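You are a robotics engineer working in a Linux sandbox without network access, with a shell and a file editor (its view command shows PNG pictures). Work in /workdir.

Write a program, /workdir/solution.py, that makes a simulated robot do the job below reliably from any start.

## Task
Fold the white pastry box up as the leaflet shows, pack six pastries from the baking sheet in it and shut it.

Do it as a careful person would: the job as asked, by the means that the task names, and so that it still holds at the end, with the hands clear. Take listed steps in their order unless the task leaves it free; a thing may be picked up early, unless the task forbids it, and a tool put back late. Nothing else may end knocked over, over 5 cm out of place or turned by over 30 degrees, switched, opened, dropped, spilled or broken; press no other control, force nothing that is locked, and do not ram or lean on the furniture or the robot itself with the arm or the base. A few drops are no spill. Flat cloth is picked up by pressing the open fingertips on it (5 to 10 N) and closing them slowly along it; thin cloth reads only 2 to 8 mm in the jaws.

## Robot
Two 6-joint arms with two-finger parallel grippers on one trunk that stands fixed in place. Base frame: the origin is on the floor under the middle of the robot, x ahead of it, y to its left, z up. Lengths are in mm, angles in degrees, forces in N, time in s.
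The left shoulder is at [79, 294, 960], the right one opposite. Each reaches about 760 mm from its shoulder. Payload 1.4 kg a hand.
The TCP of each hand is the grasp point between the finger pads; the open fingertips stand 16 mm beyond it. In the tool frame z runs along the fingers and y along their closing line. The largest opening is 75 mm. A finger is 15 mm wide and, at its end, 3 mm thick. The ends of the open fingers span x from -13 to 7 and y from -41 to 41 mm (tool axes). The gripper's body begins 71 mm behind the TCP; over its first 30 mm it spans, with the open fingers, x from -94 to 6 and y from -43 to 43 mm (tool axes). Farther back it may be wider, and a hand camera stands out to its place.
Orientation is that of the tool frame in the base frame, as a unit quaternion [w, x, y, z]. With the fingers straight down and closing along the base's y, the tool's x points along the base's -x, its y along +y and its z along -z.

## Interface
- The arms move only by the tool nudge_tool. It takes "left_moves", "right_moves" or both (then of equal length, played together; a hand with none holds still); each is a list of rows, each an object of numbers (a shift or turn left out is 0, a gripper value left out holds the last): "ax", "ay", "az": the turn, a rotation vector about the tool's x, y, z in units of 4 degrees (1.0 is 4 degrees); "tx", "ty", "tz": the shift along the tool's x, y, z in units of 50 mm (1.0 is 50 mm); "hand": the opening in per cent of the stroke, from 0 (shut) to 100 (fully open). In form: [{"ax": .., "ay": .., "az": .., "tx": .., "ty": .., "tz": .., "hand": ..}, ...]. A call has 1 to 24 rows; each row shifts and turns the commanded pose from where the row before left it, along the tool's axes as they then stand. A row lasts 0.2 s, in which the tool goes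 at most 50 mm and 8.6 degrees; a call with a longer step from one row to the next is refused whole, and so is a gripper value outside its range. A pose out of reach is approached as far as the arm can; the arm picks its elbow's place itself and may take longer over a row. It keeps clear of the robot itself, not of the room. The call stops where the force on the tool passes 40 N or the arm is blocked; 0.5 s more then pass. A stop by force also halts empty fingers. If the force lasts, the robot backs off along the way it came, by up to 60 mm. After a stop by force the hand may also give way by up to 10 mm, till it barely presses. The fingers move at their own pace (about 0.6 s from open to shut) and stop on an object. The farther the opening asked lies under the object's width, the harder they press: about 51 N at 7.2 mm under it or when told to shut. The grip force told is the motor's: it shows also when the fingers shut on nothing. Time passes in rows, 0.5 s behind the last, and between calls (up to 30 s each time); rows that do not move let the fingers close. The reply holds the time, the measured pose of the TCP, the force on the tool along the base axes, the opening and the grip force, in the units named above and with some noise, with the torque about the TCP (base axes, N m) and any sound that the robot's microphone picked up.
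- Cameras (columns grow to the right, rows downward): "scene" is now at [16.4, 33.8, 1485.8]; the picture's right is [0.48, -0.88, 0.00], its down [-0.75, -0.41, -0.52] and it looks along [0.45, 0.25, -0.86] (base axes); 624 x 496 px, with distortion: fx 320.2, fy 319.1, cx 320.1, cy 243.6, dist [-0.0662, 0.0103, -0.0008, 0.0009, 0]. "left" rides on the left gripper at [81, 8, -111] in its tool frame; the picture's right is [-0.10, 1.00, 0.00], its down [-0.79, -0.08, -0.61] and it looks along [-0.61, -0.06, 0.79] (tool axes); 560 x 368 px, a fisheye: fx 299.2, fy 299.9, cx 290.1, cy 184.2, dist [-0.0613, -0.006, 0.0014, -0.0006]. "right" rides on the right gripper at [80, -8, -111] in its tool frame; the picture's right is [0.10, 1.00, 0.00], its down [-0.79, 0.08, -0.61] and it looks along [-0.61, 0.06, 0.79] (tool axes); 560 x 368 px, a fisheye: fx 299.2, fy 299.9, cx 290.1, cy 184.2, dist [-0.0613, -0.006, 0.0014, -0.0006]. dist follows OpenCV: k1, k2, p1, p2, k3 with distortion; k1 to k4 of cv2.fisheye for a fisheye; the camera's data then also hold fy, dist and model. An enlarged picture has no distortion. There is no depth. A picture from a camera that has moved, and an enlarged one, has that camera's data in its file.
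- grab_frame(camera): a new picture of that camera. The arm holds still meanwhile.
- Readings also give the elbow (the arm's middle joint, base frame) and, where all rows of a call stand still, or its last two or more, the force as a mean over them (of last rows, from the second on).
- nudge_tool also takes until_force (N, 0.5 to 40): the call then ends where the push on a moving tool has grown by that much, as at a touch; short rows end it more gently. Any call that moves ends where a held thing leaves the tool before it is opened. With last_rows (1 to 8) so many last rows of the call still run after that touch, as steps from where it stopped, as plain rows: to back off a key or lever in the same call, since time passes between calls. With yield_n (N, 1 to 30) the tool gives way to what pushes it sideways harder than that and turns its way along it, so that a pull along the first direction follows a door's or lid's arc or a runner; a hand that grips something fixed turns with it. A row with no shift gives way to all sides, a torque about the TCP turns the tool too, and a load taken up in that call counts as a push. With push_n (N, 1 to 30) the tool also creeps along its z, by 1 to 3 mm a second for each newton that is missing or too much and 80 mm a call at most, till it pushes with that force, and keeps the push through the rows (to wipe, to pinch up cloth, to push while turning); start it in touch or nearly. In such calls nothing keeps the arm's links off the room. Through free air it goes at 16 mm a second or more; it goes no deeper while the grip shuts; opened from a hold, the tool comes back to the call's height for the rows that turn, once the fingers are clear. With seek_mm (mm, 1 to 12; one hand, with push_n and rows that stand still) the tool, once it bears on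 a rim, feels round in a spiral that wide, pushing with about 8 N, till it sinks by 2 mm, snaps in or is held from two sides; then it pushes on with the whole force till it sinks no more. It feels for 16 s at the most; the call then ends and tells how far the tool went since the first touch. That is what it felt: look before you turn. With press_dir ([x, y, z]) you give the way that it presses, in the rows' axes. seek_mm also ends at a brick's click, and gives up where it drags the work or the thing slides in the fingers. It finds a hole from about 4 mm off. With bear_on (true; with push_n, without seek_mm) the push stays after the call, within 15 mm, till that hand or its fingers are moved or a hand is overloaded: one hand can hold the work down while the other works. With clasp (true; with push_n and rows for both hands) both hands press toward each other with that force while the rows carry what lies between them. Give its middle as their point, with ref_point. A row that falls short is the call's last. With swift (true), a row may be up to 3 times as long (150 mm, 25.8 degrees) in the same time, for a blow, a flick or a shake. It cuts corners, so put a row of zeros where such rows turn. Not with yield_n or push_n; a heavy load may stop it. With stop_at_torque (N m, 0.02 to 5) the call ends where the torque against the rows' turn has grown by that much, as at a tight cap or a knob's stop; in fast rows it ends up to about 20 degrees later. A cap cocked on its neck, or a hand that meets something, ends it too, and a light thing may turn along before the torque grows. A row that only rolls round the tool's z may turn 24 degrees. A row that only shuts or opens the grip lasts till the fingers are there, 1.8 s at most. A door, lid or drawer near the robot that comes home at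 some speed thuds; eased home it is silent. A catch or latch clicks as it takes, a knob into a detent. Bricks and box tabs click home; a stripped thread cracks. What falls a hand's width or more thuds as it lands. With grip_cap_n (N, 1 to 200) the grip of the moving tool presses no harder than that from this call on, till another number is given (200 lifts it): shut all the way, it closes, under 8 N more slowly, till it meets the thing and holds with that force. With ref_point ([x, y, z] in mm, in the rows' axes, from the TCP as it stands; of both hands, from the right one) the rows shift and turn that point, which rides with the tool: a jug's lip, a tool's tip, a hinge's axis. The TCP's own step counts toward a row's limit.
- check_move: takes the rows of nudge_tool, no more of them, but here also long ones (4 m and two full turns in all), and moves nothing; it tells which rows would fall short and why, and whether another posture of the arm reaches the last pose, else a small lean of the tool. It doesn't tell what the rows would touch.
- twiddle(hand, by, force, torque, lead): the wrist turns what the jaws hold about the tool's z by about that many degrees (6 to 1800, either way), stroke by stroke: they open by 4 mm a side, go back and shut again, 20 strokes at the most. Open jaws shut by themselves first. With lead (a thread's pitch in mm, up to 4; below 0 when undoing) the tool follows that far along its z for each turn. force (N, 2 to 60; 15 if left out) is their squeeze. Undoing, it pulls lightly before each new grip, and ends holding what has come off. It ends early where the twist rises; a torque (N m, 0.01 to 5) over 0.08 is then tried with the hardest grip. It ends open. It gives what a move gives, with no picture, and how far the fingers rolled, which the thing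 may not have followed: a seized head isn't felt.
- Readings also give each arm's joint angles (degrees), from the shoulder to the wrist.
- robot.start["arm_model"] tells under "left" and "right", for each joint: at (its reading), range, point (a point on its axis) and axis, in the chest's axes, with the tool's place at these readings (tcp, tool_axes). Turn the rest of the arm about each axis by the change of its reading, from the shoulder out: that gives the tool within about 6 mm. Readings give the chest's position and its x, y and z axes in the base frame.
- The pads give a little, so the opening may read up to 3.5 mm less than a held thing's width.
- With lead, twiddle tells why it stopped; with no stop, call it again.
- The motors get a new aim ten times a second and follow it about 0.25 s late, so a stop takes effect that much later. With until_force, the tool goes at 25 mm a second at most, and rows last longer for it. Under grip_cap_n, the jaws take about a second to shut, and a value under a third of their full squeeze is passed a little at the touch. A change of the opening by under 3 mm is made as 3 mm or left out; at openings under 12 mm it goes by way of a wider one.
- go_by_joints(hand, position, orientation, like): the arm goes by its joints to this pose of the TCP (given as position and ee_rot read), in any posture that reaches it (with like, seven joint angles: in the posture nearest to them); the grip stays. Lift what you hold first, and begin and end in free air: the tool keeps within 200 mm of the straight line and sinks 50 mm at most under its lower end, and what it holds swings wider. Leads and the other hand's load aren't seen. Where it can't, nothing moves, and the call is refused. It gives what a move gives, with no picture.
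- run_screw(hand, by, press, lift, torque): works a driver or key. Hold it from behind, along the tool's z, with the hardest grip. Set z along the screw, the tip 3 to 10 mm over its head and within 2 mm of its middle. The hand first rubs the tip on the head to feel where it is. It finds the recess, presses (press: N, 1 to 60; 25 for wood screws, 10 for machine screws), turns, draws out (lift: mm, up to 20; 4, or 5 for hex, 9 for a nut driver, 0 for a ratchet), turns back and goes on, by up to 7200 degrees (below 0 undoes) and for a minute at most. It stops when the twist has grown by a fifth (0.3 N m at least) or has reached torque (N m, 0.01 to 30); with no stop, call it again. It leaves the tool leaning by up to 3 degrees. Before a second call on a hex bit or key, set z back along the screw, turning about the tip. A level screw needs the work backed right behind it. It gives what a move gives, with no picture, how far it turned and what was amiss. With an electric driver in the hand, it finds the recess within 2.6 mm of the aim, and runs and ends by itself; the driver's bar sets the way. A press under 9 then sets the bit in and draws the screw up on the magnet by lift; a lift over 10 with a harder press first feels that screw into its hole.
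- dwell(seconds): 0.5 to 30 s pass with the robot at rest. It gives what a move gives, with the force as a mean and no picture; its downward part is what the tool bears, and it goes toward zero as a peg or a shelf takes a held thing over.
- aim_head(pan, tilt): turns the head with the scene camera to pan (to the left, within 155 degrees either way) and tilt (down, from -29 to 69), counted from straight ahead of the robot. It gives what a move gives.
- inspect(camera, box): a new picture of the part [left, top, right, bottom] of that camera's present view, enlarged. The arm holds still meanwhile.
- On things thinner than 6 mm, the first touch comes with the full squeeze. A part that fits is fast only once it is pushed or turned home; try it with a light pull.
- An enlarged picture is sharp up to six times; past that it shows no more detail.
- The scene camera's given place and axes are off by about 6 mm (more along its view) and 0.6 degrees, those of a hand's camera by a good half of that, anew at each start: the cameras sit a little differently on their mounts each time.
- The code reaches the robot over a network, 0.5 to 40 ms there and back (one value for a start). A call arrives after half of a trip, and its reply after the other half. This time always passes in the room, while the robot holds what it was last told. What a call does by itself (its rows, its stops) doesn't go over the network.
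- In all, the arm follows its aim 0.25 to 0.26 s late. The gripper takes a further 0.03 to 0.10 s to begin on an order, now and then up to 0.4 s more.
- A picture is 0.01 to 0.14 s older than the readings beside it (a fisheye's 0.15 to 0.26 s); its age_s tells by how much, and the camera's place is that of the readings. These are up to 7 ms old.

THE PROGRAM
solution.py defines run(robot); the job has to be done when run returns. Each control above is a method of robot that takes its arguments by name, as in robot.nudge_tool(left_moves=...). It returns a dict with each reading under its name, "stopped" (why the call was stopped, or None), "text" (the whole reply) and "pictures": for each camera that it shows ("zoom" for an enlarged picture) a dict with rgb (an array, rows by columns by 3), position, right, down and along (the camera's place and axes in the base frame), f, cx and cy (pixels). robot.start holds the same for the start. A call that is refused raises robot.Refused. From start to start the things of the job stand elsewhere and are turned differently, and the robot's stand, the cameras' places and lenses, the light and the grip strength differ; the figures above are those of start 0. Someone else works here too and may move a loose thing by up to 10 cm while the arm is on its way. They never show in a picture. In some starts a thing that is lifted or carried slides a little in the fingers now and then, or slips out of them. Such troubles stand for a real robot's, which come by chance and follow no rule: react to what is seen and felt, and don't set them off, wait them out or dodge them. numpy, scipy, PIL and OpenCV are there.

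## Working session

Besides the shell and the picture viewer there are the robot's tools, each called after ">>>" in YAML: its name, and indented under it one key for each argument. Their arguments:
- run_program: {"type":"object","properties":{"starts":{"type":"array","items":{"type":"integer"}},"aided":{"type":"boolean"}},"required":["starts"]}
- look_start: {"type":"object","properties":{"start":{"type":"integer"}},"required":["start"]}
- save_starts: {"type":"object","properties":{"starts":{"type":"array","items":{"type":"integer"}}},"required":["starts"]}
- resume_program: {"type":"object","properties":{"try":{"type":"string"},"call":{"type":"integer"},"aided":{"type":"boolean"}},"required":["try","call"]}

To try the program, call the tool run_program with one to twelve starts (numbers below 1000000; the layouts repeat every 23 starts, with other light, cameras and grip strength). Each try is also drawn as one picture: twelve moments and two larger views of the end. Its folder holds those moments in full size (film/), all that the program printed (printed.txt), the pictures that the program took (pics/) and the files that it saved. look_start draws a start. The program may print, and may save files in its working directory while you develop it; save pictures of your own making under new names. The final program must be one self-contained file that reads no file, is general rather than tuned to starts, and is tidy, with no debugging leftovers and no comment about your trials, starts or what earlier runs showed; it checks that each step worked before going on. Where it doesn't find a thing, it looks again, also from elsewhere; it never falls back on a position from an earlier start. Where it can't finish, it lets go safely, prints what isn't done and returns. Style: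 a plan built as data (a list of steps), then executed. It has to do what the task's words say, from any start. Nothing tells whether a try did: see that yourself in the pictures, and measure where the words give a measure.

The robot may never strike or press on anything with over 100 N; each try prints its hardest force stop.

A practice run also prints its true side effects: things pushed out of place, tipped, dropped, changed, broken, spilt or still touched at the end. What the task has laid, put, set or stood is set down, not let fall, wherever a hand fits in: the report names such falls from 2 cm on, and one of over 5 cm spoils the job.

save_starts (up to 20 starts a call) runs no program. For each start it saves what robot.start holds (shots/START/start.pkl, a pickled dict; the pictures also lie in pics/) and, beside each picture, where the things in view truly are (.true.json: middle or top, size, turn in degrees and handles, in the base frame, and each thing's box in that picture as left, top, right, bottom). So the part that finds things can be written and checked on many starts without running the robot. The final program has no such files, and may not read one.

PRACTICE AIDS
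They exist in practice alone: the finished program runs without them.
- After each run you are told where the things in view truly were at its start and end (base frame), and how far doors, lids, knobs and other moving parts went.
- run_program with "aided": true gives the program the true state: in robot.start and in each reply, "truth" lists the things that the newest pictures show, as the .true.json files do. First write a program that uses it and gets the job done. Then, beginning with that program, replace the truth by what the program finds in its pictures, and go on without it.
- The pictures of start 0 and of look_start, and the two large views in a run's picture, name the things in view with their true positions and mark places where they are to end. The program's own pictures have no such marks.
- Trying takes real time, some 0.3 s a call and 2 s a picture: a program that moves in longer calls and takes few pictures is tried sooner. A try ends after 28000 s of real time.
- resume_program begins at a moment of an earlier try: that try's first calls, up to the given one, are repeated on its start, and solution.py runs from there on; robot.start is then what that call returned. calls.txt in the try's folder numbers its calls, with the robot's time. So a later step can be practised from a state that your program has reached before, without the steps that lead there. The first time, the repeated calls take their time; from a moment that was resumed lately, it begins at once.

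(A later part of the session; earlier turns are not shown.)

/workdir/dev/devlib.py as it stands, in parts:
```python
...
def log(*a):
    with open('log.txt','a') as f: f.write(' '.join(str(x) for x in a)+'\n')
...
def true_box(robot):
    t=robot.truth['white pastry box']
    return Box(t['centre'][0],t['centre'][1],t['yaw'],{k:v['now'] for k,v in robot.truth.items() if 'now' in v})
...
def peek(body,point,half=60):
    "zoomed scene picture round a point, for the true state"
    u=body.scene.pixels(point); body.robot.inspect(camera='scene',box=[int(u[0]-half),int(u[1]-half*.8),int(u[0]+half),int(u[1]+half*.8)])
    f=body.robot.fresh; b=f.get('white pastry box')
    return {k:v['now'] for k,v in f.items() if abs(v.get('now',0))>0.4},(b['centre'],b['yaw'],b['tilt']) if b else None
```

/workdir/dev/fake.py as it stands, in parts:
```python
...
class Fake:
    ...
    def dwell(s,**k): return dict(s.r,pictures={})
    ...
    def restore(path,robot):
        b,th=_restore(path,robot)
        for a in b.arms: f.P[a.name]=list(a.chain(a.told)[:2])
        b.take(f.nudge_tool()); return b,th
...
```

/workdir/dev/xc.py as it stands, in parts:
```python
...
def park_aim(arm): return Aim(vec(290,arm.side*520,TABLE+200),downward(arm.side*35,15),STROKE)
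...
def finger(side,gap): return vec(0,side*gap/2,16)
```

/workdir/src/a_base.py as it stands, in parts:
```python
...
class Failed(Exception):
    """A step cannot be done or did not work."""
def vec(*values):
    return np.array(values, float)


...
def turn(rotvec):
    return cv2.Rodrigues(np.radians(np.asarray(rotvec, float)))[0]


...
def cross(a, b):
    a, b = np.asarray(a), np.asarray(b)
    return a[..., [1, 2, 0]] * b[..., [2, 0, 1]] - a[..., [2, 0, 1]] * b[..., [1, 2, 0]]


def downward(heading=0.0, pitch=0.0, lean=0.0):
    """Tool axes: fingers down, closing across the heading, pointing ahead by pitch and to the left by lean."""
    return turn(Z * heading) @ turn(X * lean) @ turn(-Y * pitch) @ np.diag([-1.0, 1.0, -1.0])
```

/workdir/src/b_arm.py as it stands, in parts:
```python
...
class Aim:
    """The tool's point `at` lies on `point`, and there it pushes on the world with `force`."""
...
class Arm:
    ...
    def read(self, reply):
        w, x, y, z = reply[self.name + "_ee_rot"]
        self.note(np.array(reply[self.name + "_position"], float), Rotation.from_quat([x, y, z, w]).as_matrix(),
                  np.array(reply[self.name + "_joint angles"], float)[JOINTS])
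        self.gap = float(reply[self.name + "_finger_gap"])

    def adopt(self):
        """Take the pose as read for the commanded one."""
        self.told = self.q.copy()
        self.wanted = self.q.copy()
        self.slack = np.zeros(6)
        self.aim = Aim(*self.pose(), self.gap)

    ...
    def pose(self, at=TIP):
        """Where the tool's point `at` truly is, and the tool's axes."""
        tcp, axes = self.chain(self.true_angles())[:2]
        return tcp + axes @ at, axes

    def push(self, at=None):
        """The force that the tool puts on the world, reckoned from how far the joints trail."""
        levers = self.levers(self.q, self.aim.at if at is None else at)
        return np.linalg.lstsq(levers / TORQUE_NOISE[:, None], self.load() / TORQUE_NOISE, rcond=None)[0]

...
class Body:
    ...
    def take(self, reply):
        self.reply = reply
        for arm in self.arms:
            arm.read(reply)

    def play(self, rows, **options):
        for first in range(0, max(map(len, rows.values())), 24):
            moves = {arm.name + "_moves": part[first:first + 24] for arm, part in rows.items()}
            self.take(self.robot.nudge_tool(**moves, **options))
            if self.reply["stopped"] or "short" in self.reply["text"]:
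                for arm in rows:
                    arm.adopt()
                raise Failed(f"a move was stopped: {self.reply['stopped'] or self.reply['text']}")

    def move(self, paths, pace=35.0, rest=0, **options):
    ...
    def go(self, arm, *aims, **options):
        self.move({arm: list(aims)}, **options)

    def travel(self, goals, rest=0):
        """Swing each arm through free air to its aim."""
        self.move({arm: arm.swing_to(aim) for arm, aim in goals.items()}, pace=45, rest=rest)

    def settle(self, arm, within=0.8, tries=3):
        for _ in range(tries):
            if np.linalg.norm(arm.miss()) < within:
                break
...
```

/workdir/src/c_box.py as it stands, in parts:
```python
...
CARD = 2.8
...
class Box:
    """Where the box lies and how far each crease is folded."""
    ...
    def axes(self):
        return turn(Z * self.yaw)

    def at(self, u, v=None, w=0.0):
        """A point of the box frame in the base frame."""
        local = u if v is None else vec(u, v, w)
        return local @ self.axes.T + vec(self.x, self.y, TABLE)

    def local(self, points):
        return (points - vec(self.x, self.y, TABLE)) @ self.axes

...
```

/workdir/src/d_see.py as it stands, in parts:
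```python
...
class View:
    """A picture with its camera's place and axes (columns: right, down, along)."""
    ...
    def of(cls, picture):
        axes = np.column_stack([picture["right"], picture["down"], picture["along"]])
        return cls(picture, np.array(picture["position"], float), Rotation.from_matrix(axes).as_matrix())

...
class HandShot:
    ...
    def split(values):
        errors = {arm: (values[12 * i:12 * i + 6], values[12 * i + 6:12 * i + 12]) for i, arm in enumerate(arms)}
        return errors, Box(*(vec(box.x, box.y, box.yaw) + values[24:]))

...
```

>>> resume_program:
  try: "020_start20"
  call: 42
  aided: true

```text
start 20: the program ran to its end; ended at 149 s after 45 calls; force stops 0; side effects: none; picture: runs/022_start20/film.png
truly, at the start (base frame, mm): white pastry box middle [400.0, 192.0, 741.0], turned -70.0 degrees; pastry middle [473.0, -276.0, 753.0], turned -50.0 degrees; white pastry box inside top [402.0, 192.0, 743.0], turned -70.0 degrees; pastry middle [435.0, -173.0, 753.0], turned -81.0 degrees; pastry middle [539.0, -135.0, 753.0], turned -74.0 degrees; pastry middle [468.0, -102.0, 753.0], turned 19.0 degrees; pastry middle [402.0, -243.0, 753.0], turned 92.0 degrees; pastry middle [506.0, -205.0, 753.0], turned 41.0 degrees; white pastry box inner wall middle [261.0, 142.0, 741.0], turned to -0.0 degrees (shut 90.0, open 0.0); white pastry box wall top middle [284.0, 150.0, 741.0], turned to -0.0 degrees (shut 90.0, open 0.0); white pastry box front wall middle [307.0, 159.0, 741.0], turned to -0.0 degrees (shut 90.0, open 0.0); white pastry box right front ear middle [347.0, 42.0, 741.0], turned to 0.0 degrees (shut 90.0, open 0.0); white pastry box right side middle [441.0, 76.0,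 741.0], turned to 0.0 degrees (shut 90.0, open 0.0); white pastry box left front ear middle [264.0, 274.0, 741.0], turned to -0.0 degrees (shut 90.0, open 0.0); white pastry box left side middle [359.0, 308.0, 741.0], turned to 0.0 degrees (shut 90.0, open 0.0); white pastry box back wall middle [493.0, 225.0, 741.0], turned to -0.0 degrees (shut 90.0, open 0.0)
truly, at the end (base frame, mm): white pastry box middle [404.0, 181.0, 742.0], turned -71.0 degrees; pastry middle [473.0, -276.0, 753.0], turned -50.0 degrees; white pastry box inside top [406.0, 182.0, 743.0], turned -71.0 degrees; pastry middle [435.0, -173.0, 753.0], turned -81.0 degrees; pastry middle [539.0, -135.0, 753.0], turned -74.0 degrees; pastry middle [468.0, -102.0, 753.0], turned 19.0 degrees; pastry middle [402.0, -243.0, 753.0], turned 92.0 degrees; pastry middle [506.0, -205.0, 753.0], turned 41.0 degrees; white pastry box left side middle [365.0, 296.0, 750.0], turned to 23.2 degrees (shut 90.0, open 0.0); white pastry box left front ear middle [270.0, 264.0, 750.0], turned to 0.0 degrees (shut 90.0, open 0.0); white pastry box left back ear middle [457.0, 328.0, 750.0], turned to 0.1 degrees (shut 90.0, open 0.0); white pastry box left lid wing middle [551.0, 351.0, 742.0], turned to 0.0 degrees (shut 90.0, open 0.0); baking sheet middle [471.0, -189.0, 744.0], turned 65.0 degrees; white pastry box front wall middle [311.0, 150.0, 742.0], turned to 0.0 degrees (shut 90.0, open 0.0); white pastry box back wall middle [497.0, 213.0, 742.0], turned to -0.0 degrees (shut 90.0, open 0.0); white pastry box wall top middle [288.0, 142.0, 742.0], turned to -0.0 degrees (shut 90.0, open 0.0)
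truly, parts that move: white pastry box inner wall turns from 90 (shut) to 0 (open) degrees: -0 at the start, -0 to -0 on the way, -0 at the end; white pastry box wall top turns from 90 (shut) to 0 (open) degrees: -0 at the start, -0 to -0 on the way, -0 at the end; white pastry box front wall turns from 90 (shut) to 0 (open) degrees: -0 at the start, -0 to 0.1 on the way, 0 at the end; white pastry box right front ear turns from 90 (shut) to 0 (open) degrees: 0 at the start, 0 to 0 on the way, 0 at the end; white pastry box right side turns from 90 (shut) to 0 (open) degrees: 0 at the start, 0 to 41.2 on the way, 18.5 at the end; white pastry box left front ear turns from 90 (shut) to 0 (open) degrees: -0 at the start, -0 to -0 on the way, 0 at the end; white pastry box left side turns from 90 (shut) to 0 (open) degrees: 0 at the start, 0 to 61.2 on the way, 23.2 at the end; white pastry box back wall turns from 90 (shut) to 0 (open) degrees: -0 at the start, -0 to -0 on the way, -0 at the end
```

```bash
cd /workdir/runs; cat 022*/log.txt | cut -c1-300
```

```text
TEST 1 95 15 20
grip gap 48.8 grip 9.5 base f [96.9 -1.8  5.4] edge f [145.7  -1.8   3. ] F [ -1.5   0.3 -20.3] T [  3.2  89.2  25.2 -11.5   3.5   1.1] {}
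lift gap 33.6 grip 0.1 base f [100.1  -0.6   6.4] edge f [129.3  -0.8  22.9] F [ -1.1  -0.5 -19.6] T [-2.6 84.4 34.2  6.8 14.  -4.3] {'right side': 12.9} ([400.0, 192.0, 741.0], -70.0, 0)
back gap 57.6 grip 0.0 base f [99.4 -0.2  5.3] edge f [156.9   0.1   3.1] F [ -1.5   0.6 -20.5] T [ -1.2  79.   46.8 -11.8   3.7  -0. ] {'right side': 12.9} ([400.0, 192.0, 741.0], -70.0, 0)
grip2 gap 41.0 grip 11.5 base f [102.6  -0.5   5.5] edge f [143.6  -0.4   2.9] F [ -1.1   0.3 -20.6] T [ -2.2  81.6  41.7 -12.7   1.8   0.1] {'right side': 13.0} ([401.0, 190.0, 741.0], -70.0, 0)
fold gap 39.3 grip 9.9 base f [101.8  -0.7   5.3] edge f [137.9  -0.7  20.8] F [ -3.9   0.7 -17.7] T [-23.5  88.1  44.4   8.4  16.6  -7.6] {'right side': 40.2} ([401.0, 190.0, 741.0], -70.0, 0)
fold gap 37.6 grip 9.6 base f [100.9   2.9   6. ] edge f [135.2   2.7  21.4] F [-3.6  0.4 -7.3] T [-13.   36.9  22.5   6.4   9.7  -4.1] {'right side': 41.2} ([401.0, 193.0, 741.0], -70.0, 0)
open gap 29.8 grip 0.1 base f [86.8  3.2  4.8] edge f [114.7   3.2  15.4] F [-0.  0. -1.] T [-0.2  0.9  9.   0.   0.7 -0.4] {'right side': 19.1} ([399.0, 203.0, 742.0], -70.0, 0)
away gap 29.8 grip 0.1 base f [80.8  1.6 72.6] edge f [110.6   1.6  72.5] F [ 0.1 -0.1  0.3] T [ 2.3 -3.7  2.8 -0.  -0.2  0.2] {'right side': 18.5} ([399.0, 203.0, 742.0], -70.0, 0)
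later gap 29.8 grip 0.0 base f [82.   0.9 73.3] edge f [111.8   0.9  73.3] F [ 0.  -0.   0.1] T [ 0.3 -1.9  2.2  0.1 -0.1 -0.1] {'right side': 18.5} ([399.0, 203.0, 742.0], -70.0, 0)
TEST -1 95 15 20
grip gap 52.6 grip 13.2 base f [-94.7  -1.4   4. ] edge f [-147.3   -1.2    1.5] F [ -0.6  -0.5 -20. ] T [-6.1 58.8 30.  -7.7  7.4 -1. ] {}
lift gap 38.2 grip 0.2 base f [-97.2  -1.9   6.1] edge f [-128.5   -1.8   28. ] F [ -0.9   0.  -19.9] T [ -4.4  52.5  23.4 -22.   -8.9   4.4] {'left side': 17.4} ([400.0, 201.0, 741.0], -70.0, 0)
back gap 58.1 grip 0.1 base f [-99.1  -0.6   4.4] edge f [-157.2    0.2    2.4] F [  0.3  -1.  -21.1] T [ 2.5 65.3 23.  -7.1  5.9  0.9] {'left side': 17.4} ([400.0, 201.0, 741.0], -70.0, 0)
grip2 gap 43.1 grip 9.8 base f [-101.9   -0.4    4.1] edge f [-144.9   -0.2    1.5] F [ -0.5  -0.9 -20.5] T [ 2.2 65.8 19.1 -5.9  8.1  0.2] {'left side': 17.4} ([399.0, 204.0, 741.0], -70.0, 0)
fold gap 37.8 grip 15.2 base f [-103.8   -1.5    6.8] edge f [-135.    -1.    28.2] F [  2.1  -0.2 -20.6] T [ 20.8  62.2  19.9 -27.2 -15.9   5.4] {'left side': 56.2} ([399.0, 203.0, 741.0], -70.0, 0)
fold gap 35.3 grip 9.2 base f [-100.3   -0.8    7.7] edge f [-129.3    0.2   27.8] F [  1.9  -0.9 -10.8] T [  6.2  29.9   6.7 -13.6 -10.9   3.2] {'left side': 57.7} ([399.0, 198.0, 741.0], -71.0, 0)
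open gap 31.0 grip 0.1 base f [-87.2   1.7   7.7] edge f [-113.7    2.2   23.7] F [-0.3 -0.5 -3.2] T [ 1.3 11.5  4.  -2.4 -1.9  1.4] {'left side': 30.3} ([404.0, 182.0, 742.0], -71.0, 0)
away gap 31.0 grip 0.0 base f [-80.5  -1.2  74.5] edge f [-111.5   -1.2   74.5] F [-0.1 -0.  -0.2] T [-1.4  4.6 -4.6  0.1  0.1 -0.1] {'left side': 23.2} ([404.0, 181.0, 742.0], -71.0, 0)
later gap 31.0 grip 0.0 base f [-79.7  -0.3  75.8] edge f [-110.7   -0.3   75.8] F [-0.1 -0.1 -1. ] T [-2.4  5.2 -0.7 -0.2  0.1 -0.2] {'left side': 23.2} ([404.0, 181.0, 742.0], -71.0, 0)
({'left side': 23.2}, ([404.0, 181.0, 742.0], -71.0, 0))
CHECKPOINT sides call 87
```

```bash
cd /workdir/dev; cat > x1.py <<'E'
def pinch_test(body,box,sg,ub,cap,N,top):
    L=body.left; log('TEST',sg,ub,cap,N); name=('right' if sg>0 else 'left')+' side'
    out=box.axes@X*sg; ax=cross(out,Z); g=144.6-ub; P=box.at(sg*ub,0,CARD+1)
    R0=downward(box.yaw+90); s=np.sign(R0[:,1]@out)
    def A(phi,gap,geo,N,dz=0): return Aim(P+Z*dz,turn(ax*phi)@R0,gap,finger(-s,geo),-Z*N)
    def rep(tag,look=True):
        r=peek(body,box.at(sg*110,0,10)) if look else ({},)
        log(tag,'gap',L.gap,'grip',body.reply['left_gripper_force'],'base f',box.local(L.pose(finger(-s,L.gap))[0]),'edge f',box.local(L.pose(finger(s,L.gap))[0]),'F',box.axes.T@L.push(),*r); return r[0].get(name,0)
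    body.go(L,A(-3,75,73,0,60))
    body.go(L,A(-3,75,73,0,8))
    body.go(L,A(-3,75,73,0),A(-3,75,73,N),pace=5)
    th=0
    for k in range(4):
        g=101.5+43.1*np.cos(np.radians(th))-ub
        body.go(L,A(-2,g-25,g,N),rest=2,grip_cap_n=cap); rep('grip',False)
        body.go(L,A(top,g-25,g-10,N),pace=30); rep('lift')
        body.go(L,A(top,75,75,N),A(-2,75,75,N),pace=30); th=rep('back')
        if th>45: break
    body.go(L,A(-2,75,75,0),pace=15); body.go(L,A(-2,75,75,0,60)); rep('away')
    t=true_box(body.robot); box=Box(404.7+t.x-400,185.4+t.y-192,t.yaw-1); H=box.at(sg*101.5,0,1.4)
    def B(th,gap,N=0,r=20): return Aim(H,turn(ax*(th-90))@R0,gap,vec(0,0,16+r),-Z*N)
    for over in(90,105,115,125,80,125):
        th0=max(th,65)
        body.go(L,B(th0,40,0,60),B(th0,40))
        body.go(L,B(th0,0),rest=4,grip_cap_n=25); rep('pinch')
        body.go(L,B(th0,0,3),B(over,0,3),pace=20); rep(f'over {over}')
        body.go(L,B(over,0,0),pace=20)
        body.go(L,B(over-10,45),rest=2); th=rep('open')
        body.go(L,B(over-10,45,0,60))
    body.take(body.robot.dwell(seconds=20)); rep('later')
def run(robot):
    body,th=restore('/workdir/runs/020_start20/ck_cal.pkl',robot); box=Box(*th['box']); sc=th['scene']; body.scene=View.of(sc)
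    body.travel({body.left:Aim(box.at(100,0,80),downward(box.yaw+90),60)})
    pinch_test(body,box,1,76,12,20,30)
    body.travel({body.left:park_aim(body.left)}); log(peek(body,box.at(0,30,0),90))
E
./mk xc.py x1.py; python3 fake.py 20 2>&1 | tail -3
```

```text
built
  File "<string>", line 302, in move
  File "<string>", line 228, in rows_to
Failed: the left hand cannot reach [439.  85. 742.]
```

```bash
cd /workdir/dev; sed -i 's/pinch_test(body,box,1,76,12,20,30)/pinch_test(body,box,-1,76,12,20,30)/; s/box.at(100,0,80)/box.at(-100,0,80)/' x1.py; ./mk xc.py x1.py; python3 fake.py 20 2>&1 | tail -3
```

```text
built
dry ok 56 calls 251 rows 78 s; cpu 0.4
```

>>> resume_program:
  try: "020_start20"
  call: 42
  aided: true

```text
start 20: the program crashed; ended at 96 s after 21 calls; force stops 1, the hardest at 40 N; side effects: bake box left side is still touched; picture: runs/023_start20/film.png
truly, at the start (base frame, mm): white pastry box middle [400.0, 192.0, 741.0], turned -70.0 degrees; pastry middle [473.0, -276.0, 753.0], turned -50.0 degrees; white pastry box inside top [402.0, 192.0, 743.0], turned -70.0 degrees; pastry middle [435.0, -173.0, 753.0], turned -81.0 degrees; pastry middle [539.0, -135.0, 753.0], turned -74.0 degrees; pastry middle [468.0, -102.0, 753.0], turned 19.0 degrees; pastry middle [402.0, -243.0, 753.0], turned 92.0 degrees; pastry middle [506.0, -205.0, 753.0], turned 41.0 degrees; white pastry box inner wall middle [261.0, 142.0, 741.0], turned to -0.0 degrees (shut 90.0, open 0.0); white pastry box wall top middle [284.0, 150.0, 741.0], turned to -0.0 degrees (shut 90.0, open 0.0); white pastry box front wall middle [307.0, 159.0, 741.0], turned to -0.0 degrees (shut 90.0, open 0.0); white pastry box right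 front ear middle [347.0, 42.0, 741.0], turned to 0.0 degrees (shut 90.0, open 0.0); white pastry box right side middle [441.0, 76.0, 741.0], turned to 0.0 degrees (shut 90.0, open 0.0); white pastry box left front ear middle [264.0, 274.0, 741.0], turned to -0.0 degrees (shut 90.0, open 0.0); white pastry box left side middle [359.0, 308.0, 741.0], turned to 0.0 degrees (shut 90.0, open 0.0); white pastry box back wall middle [493.0, 225.0, 741.0], turned to -0.0 degrees (shut 90.0, open 0.0)
truly, at the end (base frame, mm): white pastry box middle [402.0, 185.0, 742.0], turned -71.0 degrees; pastry middle [473.0, -276.0, 753.0], turned -50.0 degrees; white pastry box inside top [403.0, 186.0, 744.0], turned -71.0 degrees; pastry middle [435.0, -173.0, 753.0], turned -81.0 degrees; pastry middle [539.0, -135.0, 753.0], turned -74.0 degrees; pastry middle [468.0, -102.0, 753.0], turned 19.0 degrees; pastry middle [402.0, -243.0, 753.0], turned 92.0 degrees; pastry middle [506.0, -205.0, 753.0], turned 41.0 degrees; white pastry box left side middle [365.0, 291.0, 761.0], turned to 59.7 degrees (shut 90.0, open 0.0); white pastry box left back ear middle [457.0, 323.0, 761.0], turned to 0.1 degrees (shut 90.0, open 0.0); white pastry box left front ear middle [270.0, 258.0, 761.0], turned to 0.0 degrees (shut 90.0, open 0.0); white pastry box front wall middle [309.0, 153.0, 742.0], turned to 0.1 degrees (shut 90.0, open 0.0); white pastry box back wall middle [494.0, 218.0, 742.0], turned to 0.0 degrees (shut 90.0, open 0.0); white pastry box wall top middle [285.0, 145.0, 742.0], turned to -0.0 degrees (shut 90.0, open 0.0); white pastry box inner wall middle [262.0, 137.0, 742.0], turned to -0.0 degrees (shut 90.0, open 0.0); white pastry box left lid wing middle [547.0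, 356.0, 743.0], turned to 0.0 degrees (shut 90.0, open 0.0)
truly, parts that move: white pastry box inner wall turns from 90 (shut) to 0 (open) degrees: -0 at the start, -0 to -0 on the way, -0 at the end; white pastry box wall top turns from 90 (shut) to 0 (open) degrees: -0 at the start, -0 to -0 on the way, -0 at the end; white pastry box front wall turns from 90 (shut) to 0 (open) degrees: -0 at the start, -0 to 0.1 on the way, 0.1 at the end; white pastry box right front ear turns from 90 (shut) to 0 (open) degrees: 0 at the start, 0 to 0 on the way, 0 at the end; white pastry box right side turns from 90 (shut) to 0 (open) degrees: 0 at the start, 0 to 0 on the way, 0 at the end; white pastry box left front ear turns from 90 (shut) to 0 (open) degrees: -0 at the start, -0 to -0 on the way, 0 at the end; white pastry box left side turns from 90 (shut) to 0 (open) degrees: 0 at the start, 0 to 73.9 on the way, 59.7 at the end; white pastry box back wall turns from 90 (shut) to 0 (open) degrees: -0 at the start, -0 to -0 on the way, 0 at the end
Traceback (most recent call last):
  File "solution.py", line 731, in run
    pinch_test(body,box,-1,76,12,20,30)
    ~~~~~~~~~~^^^^^^^^^^^^^^^^^^^^^^^^^
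  File "solution.py", line 713, in pinch_test
    body.go(L,A(top,g-25,g-10,N),pace=30); rep('lift')
    ~~~~~~~^^^^^^^^^^^^^^^^^^^^^^^^^^^^^^
  File "solution.py", line 310, in go
    self.move({arm: list(aims)}, **options)
    ~~~~~~~~~^^^^^^^^^^^^^^^^^^^^^^^^^^^^^^
  File "solution.py", line 307, in move
    self.play({arm: part + [{"hand": part[-1]["hand"]}] * rest for arm, part in rows.items()}, **options)
    ~~~~~~~~~^^^^^^^^^^^^^^^^^^^^^^^^^^^^^^^^^^^^^^^^^^^^^^^^^^^^^^^^^^^^^^^^^^^^^^^^^^^^^^^^^^^^^^^^^^^^
  File "solution.py", line 290, in play
    raise Failed(f"a move was stopped: {self.reply['stopped'] or self.reply['text']}")
<run_path>.Failed: a move was stopped: stopped in row 5 (left hand): the force on the tool passed its limit at 40 N (the readings are from after the stop); the commanded pose is now the measured one
```

```bash
cd /workdir/runs; cat 023*/log.txt | cut -c1-300
```

```text
TEST -1 76 12 20
grip gap 69.7 grip 15.6 base f [-75.9  -2.6   4. ] edge f [-145.6   -2.2    1.7] F [ -0.9  -0.3 -20.7] {}
lift gap 48.8 grip 0.1 base f [-76.8  -2.6   5.5] edge f [-119.4   -2.7   29.5] F [ -1.2   0.3 -19.8] {'left side': 6.5} ([400.0, 194.0, 741.0], -71.0, 0)
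back gap 75.0 grip 0.1 base f [-78.4  -1.    4.4] edge f [-153.4   -0.4    2.4] F [ -0.6  -0.7 -20.7] {'left side': 6.5} ([400.0, 194.0, 741.0], -71.0, 0)
grip gap 69.0 grip 14.4 base f [-77.5  -1.7   4.1] edge f [-146.5   -1.2    2.1] F [ -0.7  -0.5 -20.8] {}
lift gap 58.3 grip 6.1 base f [-79.9  -2.6   6. ] edge f [-130.1   -2.1   35.6] F [ -0.6  -0.1 -20.2] {'left side': 57.8} ([400.0, 194.0, 741.0], -71.0, 0)
back gap 75.0 grip 0.0 base f [-83.   -0.5   4.4] edge f [-157.9    0.1    3.3] F [ -0.1  -1.  -21.4] {'left side': 25.1} ([401.0, 191.0, 741.0], -70.0, 0)
grip gap 58.5 grip 10.8 base f [-82.9  -0.7   3.9] edge f [-141.4   -0.5    2.9] F [ -0.4  -0.5 -21.2] {}
lift gap 45.0 grip 4.1 base f [-85.1  -1.2   6. ] edge f [-123.8   -0.9   29. ] F [ -0.1  -0.2 -19.1] {'left side': 73.8} ([401.0, 192.0, 741.0], -70.0, 0)
back gap 74.9 grip 0.1 base f [-86.4  -0.2   4.6] edge f [-161.3    1.     5.1] F [  0.6  -1.  -22. ] {'left side': 34.4} ([403.0, 189.0, 741.0], -70.0, 0)
grip gap 58.7 grip 0.0 base f [-87.6   0.2   4.5] edge f [-146.3    0.6    4.7] F [  0.5  -0.8 -22.2] {}
```

```bash
cd /workdir/dev; python3 - <<'E'
s=open('x1.py').read()
s=s.replace("for k in range(4):","for k in range(3):").replace("body.go(L,A(top,75,75,N),A(-2,75,75,N),pace=30); th=rep('back')","body.go(L,A(top,75,75,N),rest=2); rep('open'); body.go(L,A(-2,75,75,N),pace=20); th=rep('back')")
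s=s.replace("76,12,20,30","76,12,17,30")
a=s.index("    for over in("); b=s.index("    body.take(body.robot.dwell")
s=s[:a]+'''    for over in(90,110,125,140):
        th0=max(th,50); E=H+turn(ax*th)@out*43; R=turn(ax*(th0-90))@R0
        body.go(L,Aim(E,R,30,vec(0,0,50)),Aim(E,R,30,vec(0,0,1)),pace=20)
        body.go(L,Aim(E,R,0,vec(0,0,1)),rest=4,grip_cap_n=25); rep('pinch')
        body.go(L,B(th0,0,4,28),B(over,0,4,28),pace=20); rep(f'over {over}')
        if over==110: body.take(body.robot.dwell(seconds=10))
        body.go(L,B(over,0,0,28),pace=20)
        body.go(L,B(over,70,0,28),rest=3); rep('open')
        body.go(L,B(over,70,0,70)); th=rep('away')
'''+s[b:]
open('x1.py','w').write(s)
E
./mk xc.py x1.py; python3 fake.py 20 2>&1 | tail -3
```

```text
built
  File "<string>", line 302, in move
  File "<string>", line 228, in rows_to
Failed: the left hand cannot reach [366. 297. 728.]
```

>>> resume_program:
  try: "020_start20"
  call: 42
  aided: true

```text
start 20: the program crashed; ended at 101 s after 30 calls; force stops 1, the hardest at 40 N; side effects: none; picture: runs/024_start20/film.png
truly, at the start (base frame, mm): white pastry box middle [400.0, 192.0, 741.0], turned -70.0 degrees; pastry middle [473.0, -276.0, 753.0], turned -50.0 degrees; white pastry box inside top [402.0, 192.0, 743.0], turned -70.0 degrees; pastry middle [435.0, -173.0, 753.0], turned -81.0 degrees; pastry middle [539.0, -135.0, 753.0], turned -74.0 degrees; pastry middle [468.0, -102.0, 753.0], turned 19.0 degrees; pastry middle [402.0, -243.0, 753.0], turned 92.0 degrees; pastry middle [506.0, -205.0, 753.0], turned 41.0 degrees; white pastry box inner wall middle [261.0, 142.0, 741.0], turned to -0.0 degrees (shut 90.0, open 0.0); white pastry box wall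 top middle [284.0, 150.0, 741.0], turned to -0.0 degrees (shut 90.0, open 0.0); white pastry box front wall middle [307.0, 159.0, 741.0], turned to -0.0 degrees (shut 90.0, open 0.0); white pastry box right front ear middle [347.0, 42.0, 741.0], turned to 0.0 degrees (shut 90.0, open 0.0); white pastry box right side middle [441.0, 76.0, 741.0], turned to 0.0 degrees (shut 90.0, open 0.0); white pastry box left front ear middle [264.0, 274.0, 741.0], turned to -0.0 degrees (shut 90.0, open 0.0); white pastry box left side middle [359.0, 308.0, 741.0], turned to 0.0 degrees (shut 90.0, open 0.0); white pastry box back wall middle [493.0, 225.0, 741.0], turned to -0.0 degrees (shut 90.0, open 0.0)
truly, at the end (base frame, mm): white pastry box middle [399.0, 196.0, 742.0], turned -71.0 degrees; pastry middle [473.0, -276.0, 753.0], turned -50.0 degrees; white pastry box inside top [401.0, 197.0, 743.0], turned -71.0 degrees; pastry middle [435.0, -173.0, 753.0], turned -81.0 degrees; pastry middle [539.0, -135.0, 753.0], turned -74.0 degrees; pastry middle [468.0, -102.0, 753.0], turned 19.0 degrees; pastry middle [402.0, -243.0, 753.0], turned 92.0 degrees; pastry middle [506.0, -205.0, 753.0], turned 41.0 degrees; white pastry box left side middle [359.0, 312.0, 742.0], turned to 1.5 degrees (shut 90.0, open 0.0); white pastry box left back ear middle [451.0, 344.0, 742.0], turned to 0.0 degrees (shut 90.0, open 0.0); white pastry box left front ear middle [264.0, 279.0, 742.0], turned to 0.0 degrees (shut 90.0, open 0.0); white pastry box back wall middle [492.0, 228.0, 742.0], turned to 0.0 degrees (shut 90.0, open 0.0); white pastry box front wall middle [306.0, 164.0, 742.0], turned to 0.0 degrees (shut 90.0, open 0.0); white pastry box left lid wing middle [545.0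, 367.0, 742.0], turned to 0.0 degrees (shut 90.0, open 0.0); white pastry box wall top middle [283.0, 155.0, 742.0], turned to -0.0 degrees (shut 90.0, open 0.0); white pastry box inner wall middle [260.0, 147.0, 742.0], turned to -0.0 degrees (shut 90.0, open 0.0)
truly, parts that move: white pastry box inner wall turns from 90 (shut) to 0 (open) degrees: -0 at the start, -0 to -0 on the way, -0 at the end; white pastry box wall top turns from 90 (shut) to 0 (open) degrees: -0 at the start, -0 to -0 on the way, -0 at the end; white pastry box front wall turns from 90 (shut) to 0 (open) degrees: -0 at the start, -0 to -0 on the way, 0 at the end; white pastry box right front ear turns from 90 (shut) to 0 (open) degrees: 0 at the start, 0 to 0 on the way, 0 at the end; white pastry box right side turns from 90 (shut) to 0 (open) degrees: 0 at the start, 0 to 0 on the way, 0 at the end; white pastry box left front ear turns from 90 (shut) to 0 (open) degrees: -0 at the start, -0 to -0 on the way, 0 at the end; white pastry box left side turns from 90 (shut) to 0 (open) degrees: 0 at the start, 0 to 1.5 on the way, 1.5 at the end; white pastry box back wall turns from 90 (shut) to 0 (open) degrees: -0 at the start, -0 to -0 on the way, 0 at the end
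Traceback (most recent call last):
  File "solution.py", line 732, in run
    pinch_test(body,box,-1,76,12,17,30)
    ~~~~~~~~~~^^^^^^^^^^^^^^^^^^^^^^^^^
  File "solution.py", line 722, in pinch_test
    body.go(L,Aim(E,R,0,vec(0,0,1)),rest=4,grip_cap_n=25); rep('pinch')
    ~~~~~~~^^^^^^^^^^^^^^^^^^^^^^^^^^^^^^^^^^^^^^^^^^^^^^
  File "solution.py", line 310, in go
    self.move({arm: list(aims)}, **options)
    ~~~~~~~~~^^^^^^^^^^^^^^^^^^^^^^^^^^^^^^
  File "solution.py", line 307, in move
    self.play({arm: part + [{"hand": part[-1]["hand"]}] * rest for arm, part in rows.items()}, **options)
    ~~~~~~~~~^^^^^^^^^^^^^^^^^^^^^^^^^^^^^^^^^^^^^^^^^^^^^^^^^^^^^^^^^^^^^^^^^^^^^^^^^^^^^^^^^^^^^^^^^^^^
  File "solution.py", line 290, in play
    raise Failed(f"a move was stopped: {self.reply['stopped'] or self.reply['text']}")
<run_path>.Failed: a move was stopped: stopped in row 1 (left hand): the force on the tool passed its limit at 40 N (the readings are from after the stop); the commanded pose is now the measured one
```

```bash
cd /workdir/runs; cat 024*/log.txt | cut -c1-300
```

```text
TEST -1 76 12 17
grip gap 69.2 grip 10.1 base f [-76.9  -3.    3.7] edge f [-146.    -2.7    1.8] F [ -0.7  -0.3 -17.4] {}
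lift gap 50.2 grip 0.1 base f [-77.8  -2.5   5.6] edge f [-121.4   -2.5   30.5] F [ -0.9   0.3 -16.9] {'left side': 1.2} ([400.0, 194.0, 741.0], -71.0, 0)
open gap 74.3 grip 0.1 base f [-79.1  -1.8   5.4] edge f [-142.9   -1.4   43.6] F [ -0.4  -0.3 -17.2] {'left side': 1.2} ([400.0, 194.0, 741.0], -71.0, 0)
back gap 75.0 grip 0.1 base f [-79.2  -1.7   4.2] edge f [-154.2   -1.     2.9] F [ -0.2  -0.6 -17.6] {'left side': 1.2} ([400.0, 194.0, 741.0], -71.0, 0)
grip gap 67.6 grip 9.2 base f [-79.8  -2.2   3.9] edge f [-147.4   -1.7    2.3] F [ -0.4  -0.4 -17.9] {}
lift gap 48.6 grip 0.1 base f [-80.7  -2.    5.4] edge f [-122.8   -2.    29.7] F [ -0.6   0.  -16.3] {'left side': 1.3} ([399.0, 195.0, 741.0], -71.0, 0)
open gap 73.7 grip 0.2 base f [-82.5  -1.4   5.3] edge f [-145.3   -0.7   43.8] F [  0.   -0.6 -16.8] {'left side': 1.3} ([399.0, 195.0, 741.0], -71.0, 0)
back gap 74.5 grip 0.1 base f [-81.9  -0.9   4.1] edge f [-156.4   -0.     3.8] F [  0.3  -0.6 -18. ] {'left side': 1.3} ([399.0, 195.0, 741.0], -71.0, 0)
grip gap 67.1 grip 8.9 base f [-82.   -1.4   4. ] edge f [-149.1   -0.7    2.9] F [ -0.   -0.5 -18.2] {}
lift gap 45.8 grip 0.2 base f [-82.9  -0.9   5.3] edge f [-122.4   -0.8   28.5] F [ -0.3   0.1 -16.2] {'left side': 1.5} ([399.0, 196.0, 741.0], -71.0, 0)
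open gap 73.9 grip 0.0 base f [-83.5  -1.    5.5] edge f [-146.4   -0.1   44.2] F [  0.2  -0.4 -16.9] {'left side': 1.5} ([399.0, 196.0, 741.0], -71.0, 0)
back gap 74.7 grip 0.1 base f [-83.8  -0.4   4. ] edge f [-158.5    0.4    3.4] F [  0.3  -0.8 -18.4] {'left side': 1.5} ([399.0, 196.0, 741.0], -71.0, 0)
away gap 74.7 grip 0.0 base f [-76.3   1.2  65.3] edge f [-151.     1.3   62.7] F [ 0.4  0.1 -1.2] {'left side': 1.5} ([399.0, 196.0, 742.0], -71.0, 0)
```

```bash
cd /workdir/dev; cat > x1.py <<'E'
def pinch_test(body,box,sg,ub,N,top,close,face):
    L=body.left; log('TEST',sg,ub,N,close); name=('right' if sg>0 else 'left')+' side'
    out=box.axes@X*sg; ax=cross(out,Z); g=144.6-ub; P=box.at(sg*ub,0,CARD+1)
    R0=downward(box.yaw+90); s=np.sign(R0[:,1]@out)
    def A(phi,gap,geo,N,dz=0,du=0): return Aim(P+Z*dz+out*du,turn(ax*phi)@R0,gap,finger(-s,geo),-Z*N)
    def rep(tag,look=True):
        r=peek(body,box.at(sg*110,0,10)) if look else ({},)
        log(tag,'gap',L.gap,'grip',body.reply['left_gripper_force'],'base f',box.local(L.pose(finger(-s,L.gap))[0]),'edge f',box.local(L.pose(finger(s,L.gap))[0]),'F',box.axes.T@L.push(),*r); return r[0].get(name,0)
    th=0; go=min(75,g+7)
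    body.go(L,A(-3,go,go-2,0,60))
    for k in range(4):
        body.go(L,A(-4,go,go-2,0,6))
        body.go(L,A(-4.5,go,go-2,0),A(-4.5,go,go-2,N),pace=6)
        g=101.5+43.1*np.cos(np.radians(th))-ub
        body.go(L,A(-4.5,g-3,g-1,N),rest=1,grip_cap_n=200); rep('grip',False)
        cl=close+(8 if th>5 else 0)+(8 if th>20 else 0)
        body.go(L,A(top,g-3-cl,g-1-cl,N,0,close-2),pace=30); rep('lift')
        body.go(L,A(top,g,g-1-cl,N,0,close-2),A(top,go,go,0,0,close-2),pace=15,rest=1); 
        body.go(L,A(top,go,go,0,5,0),A(-3,go,go,0,6),pace=20); th=rep('back')
        if th>30: break
    body.go(L,A(-3,go,go,0,60))
    if th<25 or not face: return
    t=true_box(body.robot); box=Box(404.7+t.x-400,185.4+t.y-192,t.yaw-1); H=box.at(sg*101.5,0,1.4)
    def B(th,gap,N=0,r=20): return Aim(H,turn(ax*(th-90))@R0,gap,vec(0,0,16+r),-Z*N)
    for over in(90,110,125,140):
        th0=max(th,50); E=H+turn(ax*th)@out*43; R=turn(ax*(th0-90))@R0
        body.go(L,Aim(E,R,30,vec(0,0,50)),Aim(E,R,30,vec(0,0,1)),pace=20)
        body.go(L,Aim(E,R,0,vec(0,0,1)),rest=4,grip_cap_n=25); rep('pinch')
        body.go(L,B(th0,0,4,28),B(over,0,4,28),pace=20); rep(f'over {over}')
        if over==110: body.take(body.robot.dwell(seconds=10))
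        body.go(L,B(over,0,0,28),pace=20)
        body.go(L,B(over,70,0,28),rest=3); rep('open')
        body.go(L,B(over,70,0,70)); th=rep('away')
    body.take(body.robot.dwell(seconds=20)); rep('later')
def run(robot):
    body,th=restore('/workdir/runs/020_start20/ck_cal.pkl',robot); box=Box(*th['box']); sc=th['scene']; body.scene=View.of(sc)
    body.travel({body.left:Aim(box.at(100,0,80),downward(box.yaw+90),60)})
    pinch_test(body,box,1,82,15,32,13,False)
    body.go(body.left,Aim(box.at(-100,0,80),downward(box.yaw+90),60))
    t=true_box(body.robot); box=Box(404.7+t.x-400,185.4+t.y-192,t.yaw-1)
    pinch_test(body,box,-1,78,15,32,17,True)
    body.travel({body.left:park_aim(body.left)}); log(peek(body,box.at(0,30,0),90))
E
./mk xc.py x1.py; python3 fake.py 20 2>&1 | tail -3
```

```text
built
dry ok 56 calls 276 rows 83 s; cpu 0.4
```

>>> resume_program:
  try: "020_start20"
  call: 42
  aided: true

```text
start 20: the program crashed; ended at 128 s after 43 calls; force stops 0; side effects: bake box is still touched; picture: runs/025_start20/film.png
truly, at the start (base frame, mm): white pastry box middle [400.0, 192.0, 741.0], turned -70.0 degrees; pastry middle [473.0, -276.0, 753.0], turned -50.0 degrees; white pastry box inside top [402.0, 192.0, 743.0], turned -70.0 degrees; pastry middle [435.0, -173.0, 753.0], turned -81.0 degrees; pastry middle [539.0, -135.0, 753.0], turned -74.0 degrees; pastry middle [468.0, -102.0, 753.0], turned 19.0 degrees; pastry middle [402.0, -243.0, 753.0], turned 92.0 degrees; pastry middle [506.0, -205.0, 753.0], turned 41.0 degrees; white pastry box inner wall middle [261.0, 142.0, 741.0], turned to -0.0 degrees (shut 90.0, open 0.0); white pastry box wall top middle [284.0, 150.0, 741.0], turned to -0.0 degrees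 (shut 90.0, open 0.0); white pastry box front wall middle [307.0, 159.0, 741.0], turned to -0.0 degrees (shut 90.0, open 0.0); white pastry box right front ear middle [347.0, 42.0, 741.0], turned to 0.0 degrees (shut 90.0, open 0.0); white pastry box right side middle [441.0, 76.0, 741.0], turned to 0.0 degrees (shut 90.0, open 0.0); white pastry box left front ear middle [264.0, 274.0, 741.0], turned to -0.0 degrees (shut 90.0, open 0.0); white pastry box left side middle [359.0, 308.0, 741.0], turned to 0.0 degrees (shut 90.0, open 0.0); white pastry box back wall middle [493.0, 225.0, 741.0], turned to -0.0 degrees (shut 90.0, open 0.0)
truly, at the end (base frame, mm): white pastry box middle [403.0, 188.0, 741.0], turned -70.0 degrees; pastry middle [473.0, -276.0, 753.0], turned -50.0 degrees; white pastry box inside top [404.0, 188.0, 743.0], turned -70.0 degrees; pastry middle [435.0, -173.0, 753.0], turned -81.0 degrees; pastry middle [539.0, -135.0, 753.0], turned -74.0 degrees; pastry middle [468.0, -102.0, 753.0], turned 19.0 degrees; pastry middle [402.0, -243.0, 753.0], turned 92.0 degrees; pastry middle [506.0, -205.0, 753.0], turned 41.0 degrees; white pastry box left side middle [361.0, 303.0, 742.0], turned to 0.0 degrees (shut 90.0, open 0.0); white pastry box left back ear middle [452.0, 336.0, 742.0], turned to 0.1 degrees (shut 90.0, open 0.0); white pastry box left front ear middle [266.0, 269.0, 742.0], turned to 0.0 degrees (shut 90.0, open 0.0); white pastry box back wall middle [495.0, 221.0, 741.0], turned to 0.0 degrees (shut 90.0, open 0.0); white pastry box front wall middle [310.0, 154.0, 742.0], turned to 0.0 degrees (shut 90.0, open 0.0); white pastry box wall top middle [287.0, 146.0, 742.0], turned to -0.0 degrees (shut 90.0, open 0.0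); white pastry box inner wall middle [264.0, 137.0, 742.0], turned to -0.0 degrees (shut 90.0, open 0.0); white pastry box left lid wing middle [546.0, 360.0, 742.0], turned to 0.0 degrees (shut 90.0, open 0.0)
truly, parts that move: white pastry box inner wall turns from 90 (shut) to 0 (open) degrees: -0 at the start, -0 to -0 on the way, -0 at the end; white pastry box wall top turns from 90 (shut) to 0 (open) degrees: -0 at the start, -0 to -0 on the way, -0 at the end; white pastry box front wall turns from 90 (shut) to 0 (open) degrees: -0 at the start, -0 to -0 on the way, 0 at the end; white pastry box right front ear turns from 90 (shut) to 0 (open) degrees: 0 at the start, 0 to 0 on the way, 0 at the end; white pastry box right side turns from 90 (shut) to 0 (open) degrees: 0 at the start, 0 to 0.1 on the way, 0.1 at the end; white pastry box left front ear turns from 90 (shut) to 0 (open) degrees: -0 at the start, -0 to -0 on the way, 0 at the end; white pastry box left side turns from 90 (shut) to 0 (open) degrees: 0 at the start, 0 to 0.1 on the way, 0 at the end; white pastry box back wall turns from 90 (shut) to 0 (open) degrees: -0 at the start, -0 to -0 on the way, 0 at the end
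Traceback (most recent call last):
  File "solution.py", line 738, in run
    pinch_test(body,box,-1,78,15,32,17,True)
    ~~~~~~~~~~^^^^^^^^^^^^^^^^^^^^^^^^^^^^^^
  File "solution.py", line 715, in pinch_test
    body.go(L,A(top,g,g-1-cl,N,0,close-2),A(top,go,go,0,0,close-2),pace=15,rest=1);
    ~~~~~~~^^^^^^^^^^^^^^^^^^^^^^^^^^^^^^^^^^^^^^^^^^^^^^^^^^^^^^^^^^^^^^^^^^^^^^^
  File "solution.py", line 310, in go
    self.move({arm: list(aims)}, **options)
    ~~~~~~~~~^^^^^^^^^^^^^^^^^^^^^^^^^^^^^^
  File "solution.py", line 307, in move
    self.play({arm: part + [{"hand": part[-1]["hand"]}] * rest for arm, part in rows.items()}, **options)
    ~~~~~~~~~^^^^^^^^^^^^^^^^^^^^^^^^^^^^^^^^^^^^^^^^^^^^^^^^^^^^^^^^^^^^^^^^^^^^^^^^^^^^^^^^^^^^^^^^^^^^
  File "solution.py", line 290, in play
    raise Failed(f"a move was stopped: {self.reply['stopped'] or self.reply['text']}")
<run_path>.Failed: a move was stopped: time_s: 128.4
left_position: [366.2, 290.5, 781.8]
left_ee_rot: [-0.062, -0.128, 0.941, 0.307]
left_contact_force: [1.0, -0.6, 1.8]
left_wrist_torque: [-0.03, 0.01, 0.01]
left_finger_gap: 66.5
left_gripper_force: 0.0
left_joint angles: [13.4, 48.5, 0.0, 92.4, 60.8, 120.0, 34.7]
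left_elbow: [272.0, 249.9, 1135.1]
left hand out of reach, approached as far as the arm can: row 1 (row 1: the arm can't take that pose from this posture; short by 0.0 mm and 7.0 degrees)
right_position: [286.3, -519.2, 959.1]
right_ee_rot: [0.132, 0.297, 0.945, -0.043]
right_contact_force: [-0.4, -0.3, -0.7]
right_wrist_torque: [0.0, 0.01, 0.01]
right_finger_gap: 75.0
right_gripper_force: 0.0
right_joint angles: [-44.0, 4.3, 0.0, 104.2, 55.6, 87.7, -8.8]
right_elbow: [88.9, -328.0, 1222.9]
left joints allow a turn about the tool's z of: [160.0, -80.0]
chest position: [0.0, -0.0, 960.1]
chest axes: [[1.0, 0.0, 0.0], [0.0, 1.0, 0.0], [0.0, 0.0, 1.0]]
head pan, tilt: [15.0, 60.0]
```

```bash
cd /workdir/runs; cat 025*/log.txt | cut -c1-300
```

```text
TEST 1 82 15 13
grip gap 59.7 grip 0.0 base f [90.4  1.8  4.7] edge f [150.1   1.9   2.3] F [ -1.6   0.2 -15. ] {}
lift gap 47.7 grip 0.1 base f [91.8  1.3  6. ] edge f [132.4   0.9  31.1] F [  0.   -0.4 -16. ] {} ([400.0, 191.0, 741.0], -70.0, 0)
back gap 69.7 grip 0.0 base f [81.5 -1.4 10.5] edge f [151.1  -1.    6.7] F [-0.   0.1 -0.1] {} ([400.0, 191.0, 742.0], -70.0, 0)
grip gap 59.3 grip 0.1 base f [92.   2.3  4.7] edge f [151.3   2.6   2. ] F [ -1.3   0.5 -15.4] {}
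lift gap 48.3 grip 0.0 base f [92.5  3.2  6. ] edge f [133.6   2.8  31.3] F [  0.1  -0.4 -15.9] {} ([401.0, 190.0, 741.0], -70.0, 0)
back gap 67.8 grip 0.0 base f [83.2 -0.8  9.6] edge f [150.9  -0.8   5.8] F [ 0.1  0.1 -0.1] {} ([401.0, 189.0, 742.0], -70.0, 0)
grip gap 59.3 grip 0.0 base f [90.5  1.2  4.8] edge f [149.8   1.4   2.7] F [ -1.8   0.2 -14.9] {}
lift gap 48.1 grip 0.1 base f [90.4  1.8  5.6] edge f [131.5   1.8  30.6] F [  0.4  -0.5 -16.2] {} ([401.0, 188.0, 741.0], -70.0, 0)
back gap 69.9 grip 0.0 base f [81.5 -1.1 10.1] edge f [151.3  -1.2   6.3] F [ 0.  0. -0.] {} ([402.0, 188.0, 742.0], -70.0, 0)
grip gap 59.9 grip 1.7 base f [89.5  1.7  4.5] edge f [149.4   1.5   1.9] F [ -1.4   0.4 -15.2] {}
lift gap 47.9 grip 0.1 base f [93.3  2.7  6.3] edge f [134.    2.3  31.6] F [ -0.1  -0.4 -15.9] {} ([402.0, 188.0, 741.0], -70.0, 0)
back gap 69.9 grip 0.0 base f [81.9 -1.4 10.3] edge f [151.7  -0.9   6.5] F [-0.   0.1 -0.1] {} ([402.0, 188.0, 742.0], -70.0, 0)
TEST -1 78 15 17
grip gap 64.4 grip 5.5 base f [-84.   -1.5   3.7] edge f [-148.3   -1.5    1.2] F [  0.5  -0.4 -15.4] {}
lift gap 45.0 grip 0.0 base f [-90.1  -0.7   5.3] edge f [-128.5   -1.    28.8] F [ -1.2   0.  -15.6] {} ([403.0, 188.0, 741.0], -70.0, 0)
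```

```bash
cd /workdir/src; python3 - <<'E'
s=open('b_arm.py').read()
s=s.replace('''            if self.reply["stopped"] or "short" in self.reply["text"]:
                for arm in rows:
                    arm.adopt()
                raise Failed(f"a move was stopped: {self.reply['stopped'] or self.reply['text']}")
''','''            if "short by" in self.reply["text"]: log("SHORT", [l for l in self.reply["text"].split("\\n") if "short by" in l])
            if self.reply["stopped"]:
                for arm in rows:
                    arm.adopt()
                raise Failed(f"a move was stopped: {self.reply['stopped']}")
''')
s=s.replace('''        """Swing each arm through free air to its aim."""
''','''        """Swing each arm through free air to its aim."""
        for arm in goals:
            if np.abs(arm.told - arm.q).max() > 2:
                log("ASTRAY", arm.name, arm.told - arm.q)
                arm.adopt()
''')
open('b_arm.py','w').write(s)
E
cd ../dev; python3 - <<'E'
s=open('x1.py').read()
a=s.index("        body.go(L,A(-4,go,go-2,0,6))"); b=s.index("        if th>30: break")
s=s[:a]+'''        p0=-np.degrees(2.8/go)-.7
        body.go(L,A(p0,go,go,0,6))
        body.go(L,A(p0,go,go,0),A(p0,go,go,N),pace=6); rep('press',False)
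        g=101.5+43.1*np.cos(np.radians(th))-ub
        body.go(L,A(p0-.3,g-15,g,N),rest=3,grip_cap_n=9); rep('grip',False); g=L.gap
        cl=close+(6 if th>5 else 0)+(8 if th>20 else 0)
        L.aim.gap=g-1
        body.go(L,A(top,g-1-cl,g-cl,N,0,close-2),pace=30,grip_cap_n=200); rep('lift')
        body.go(L,A(top,g,g-cl+8,N*.5,0,close-2),A(top,go,go,0,0,close-2),pace=15,rest=1); rep('open')
        body.go(L,A(top,go,go,0,5,0),A(-3,go,go,0,6),pace=20); th=rep('back')
'''+s[b:]
s=s.replace("1,82,15,32,13,False","1,84,17,32,13,False").replace("-1,78,15,32,17,True","-1,80,17,32,16,True")
open('x1.py','w').write(s)
E
./mk xc.py x1.py; python3 fake.py 20 2>&1 | tail -3
```

```text
built
dry ok 56 calls 292 rows 86 s; cpu 0.4
```

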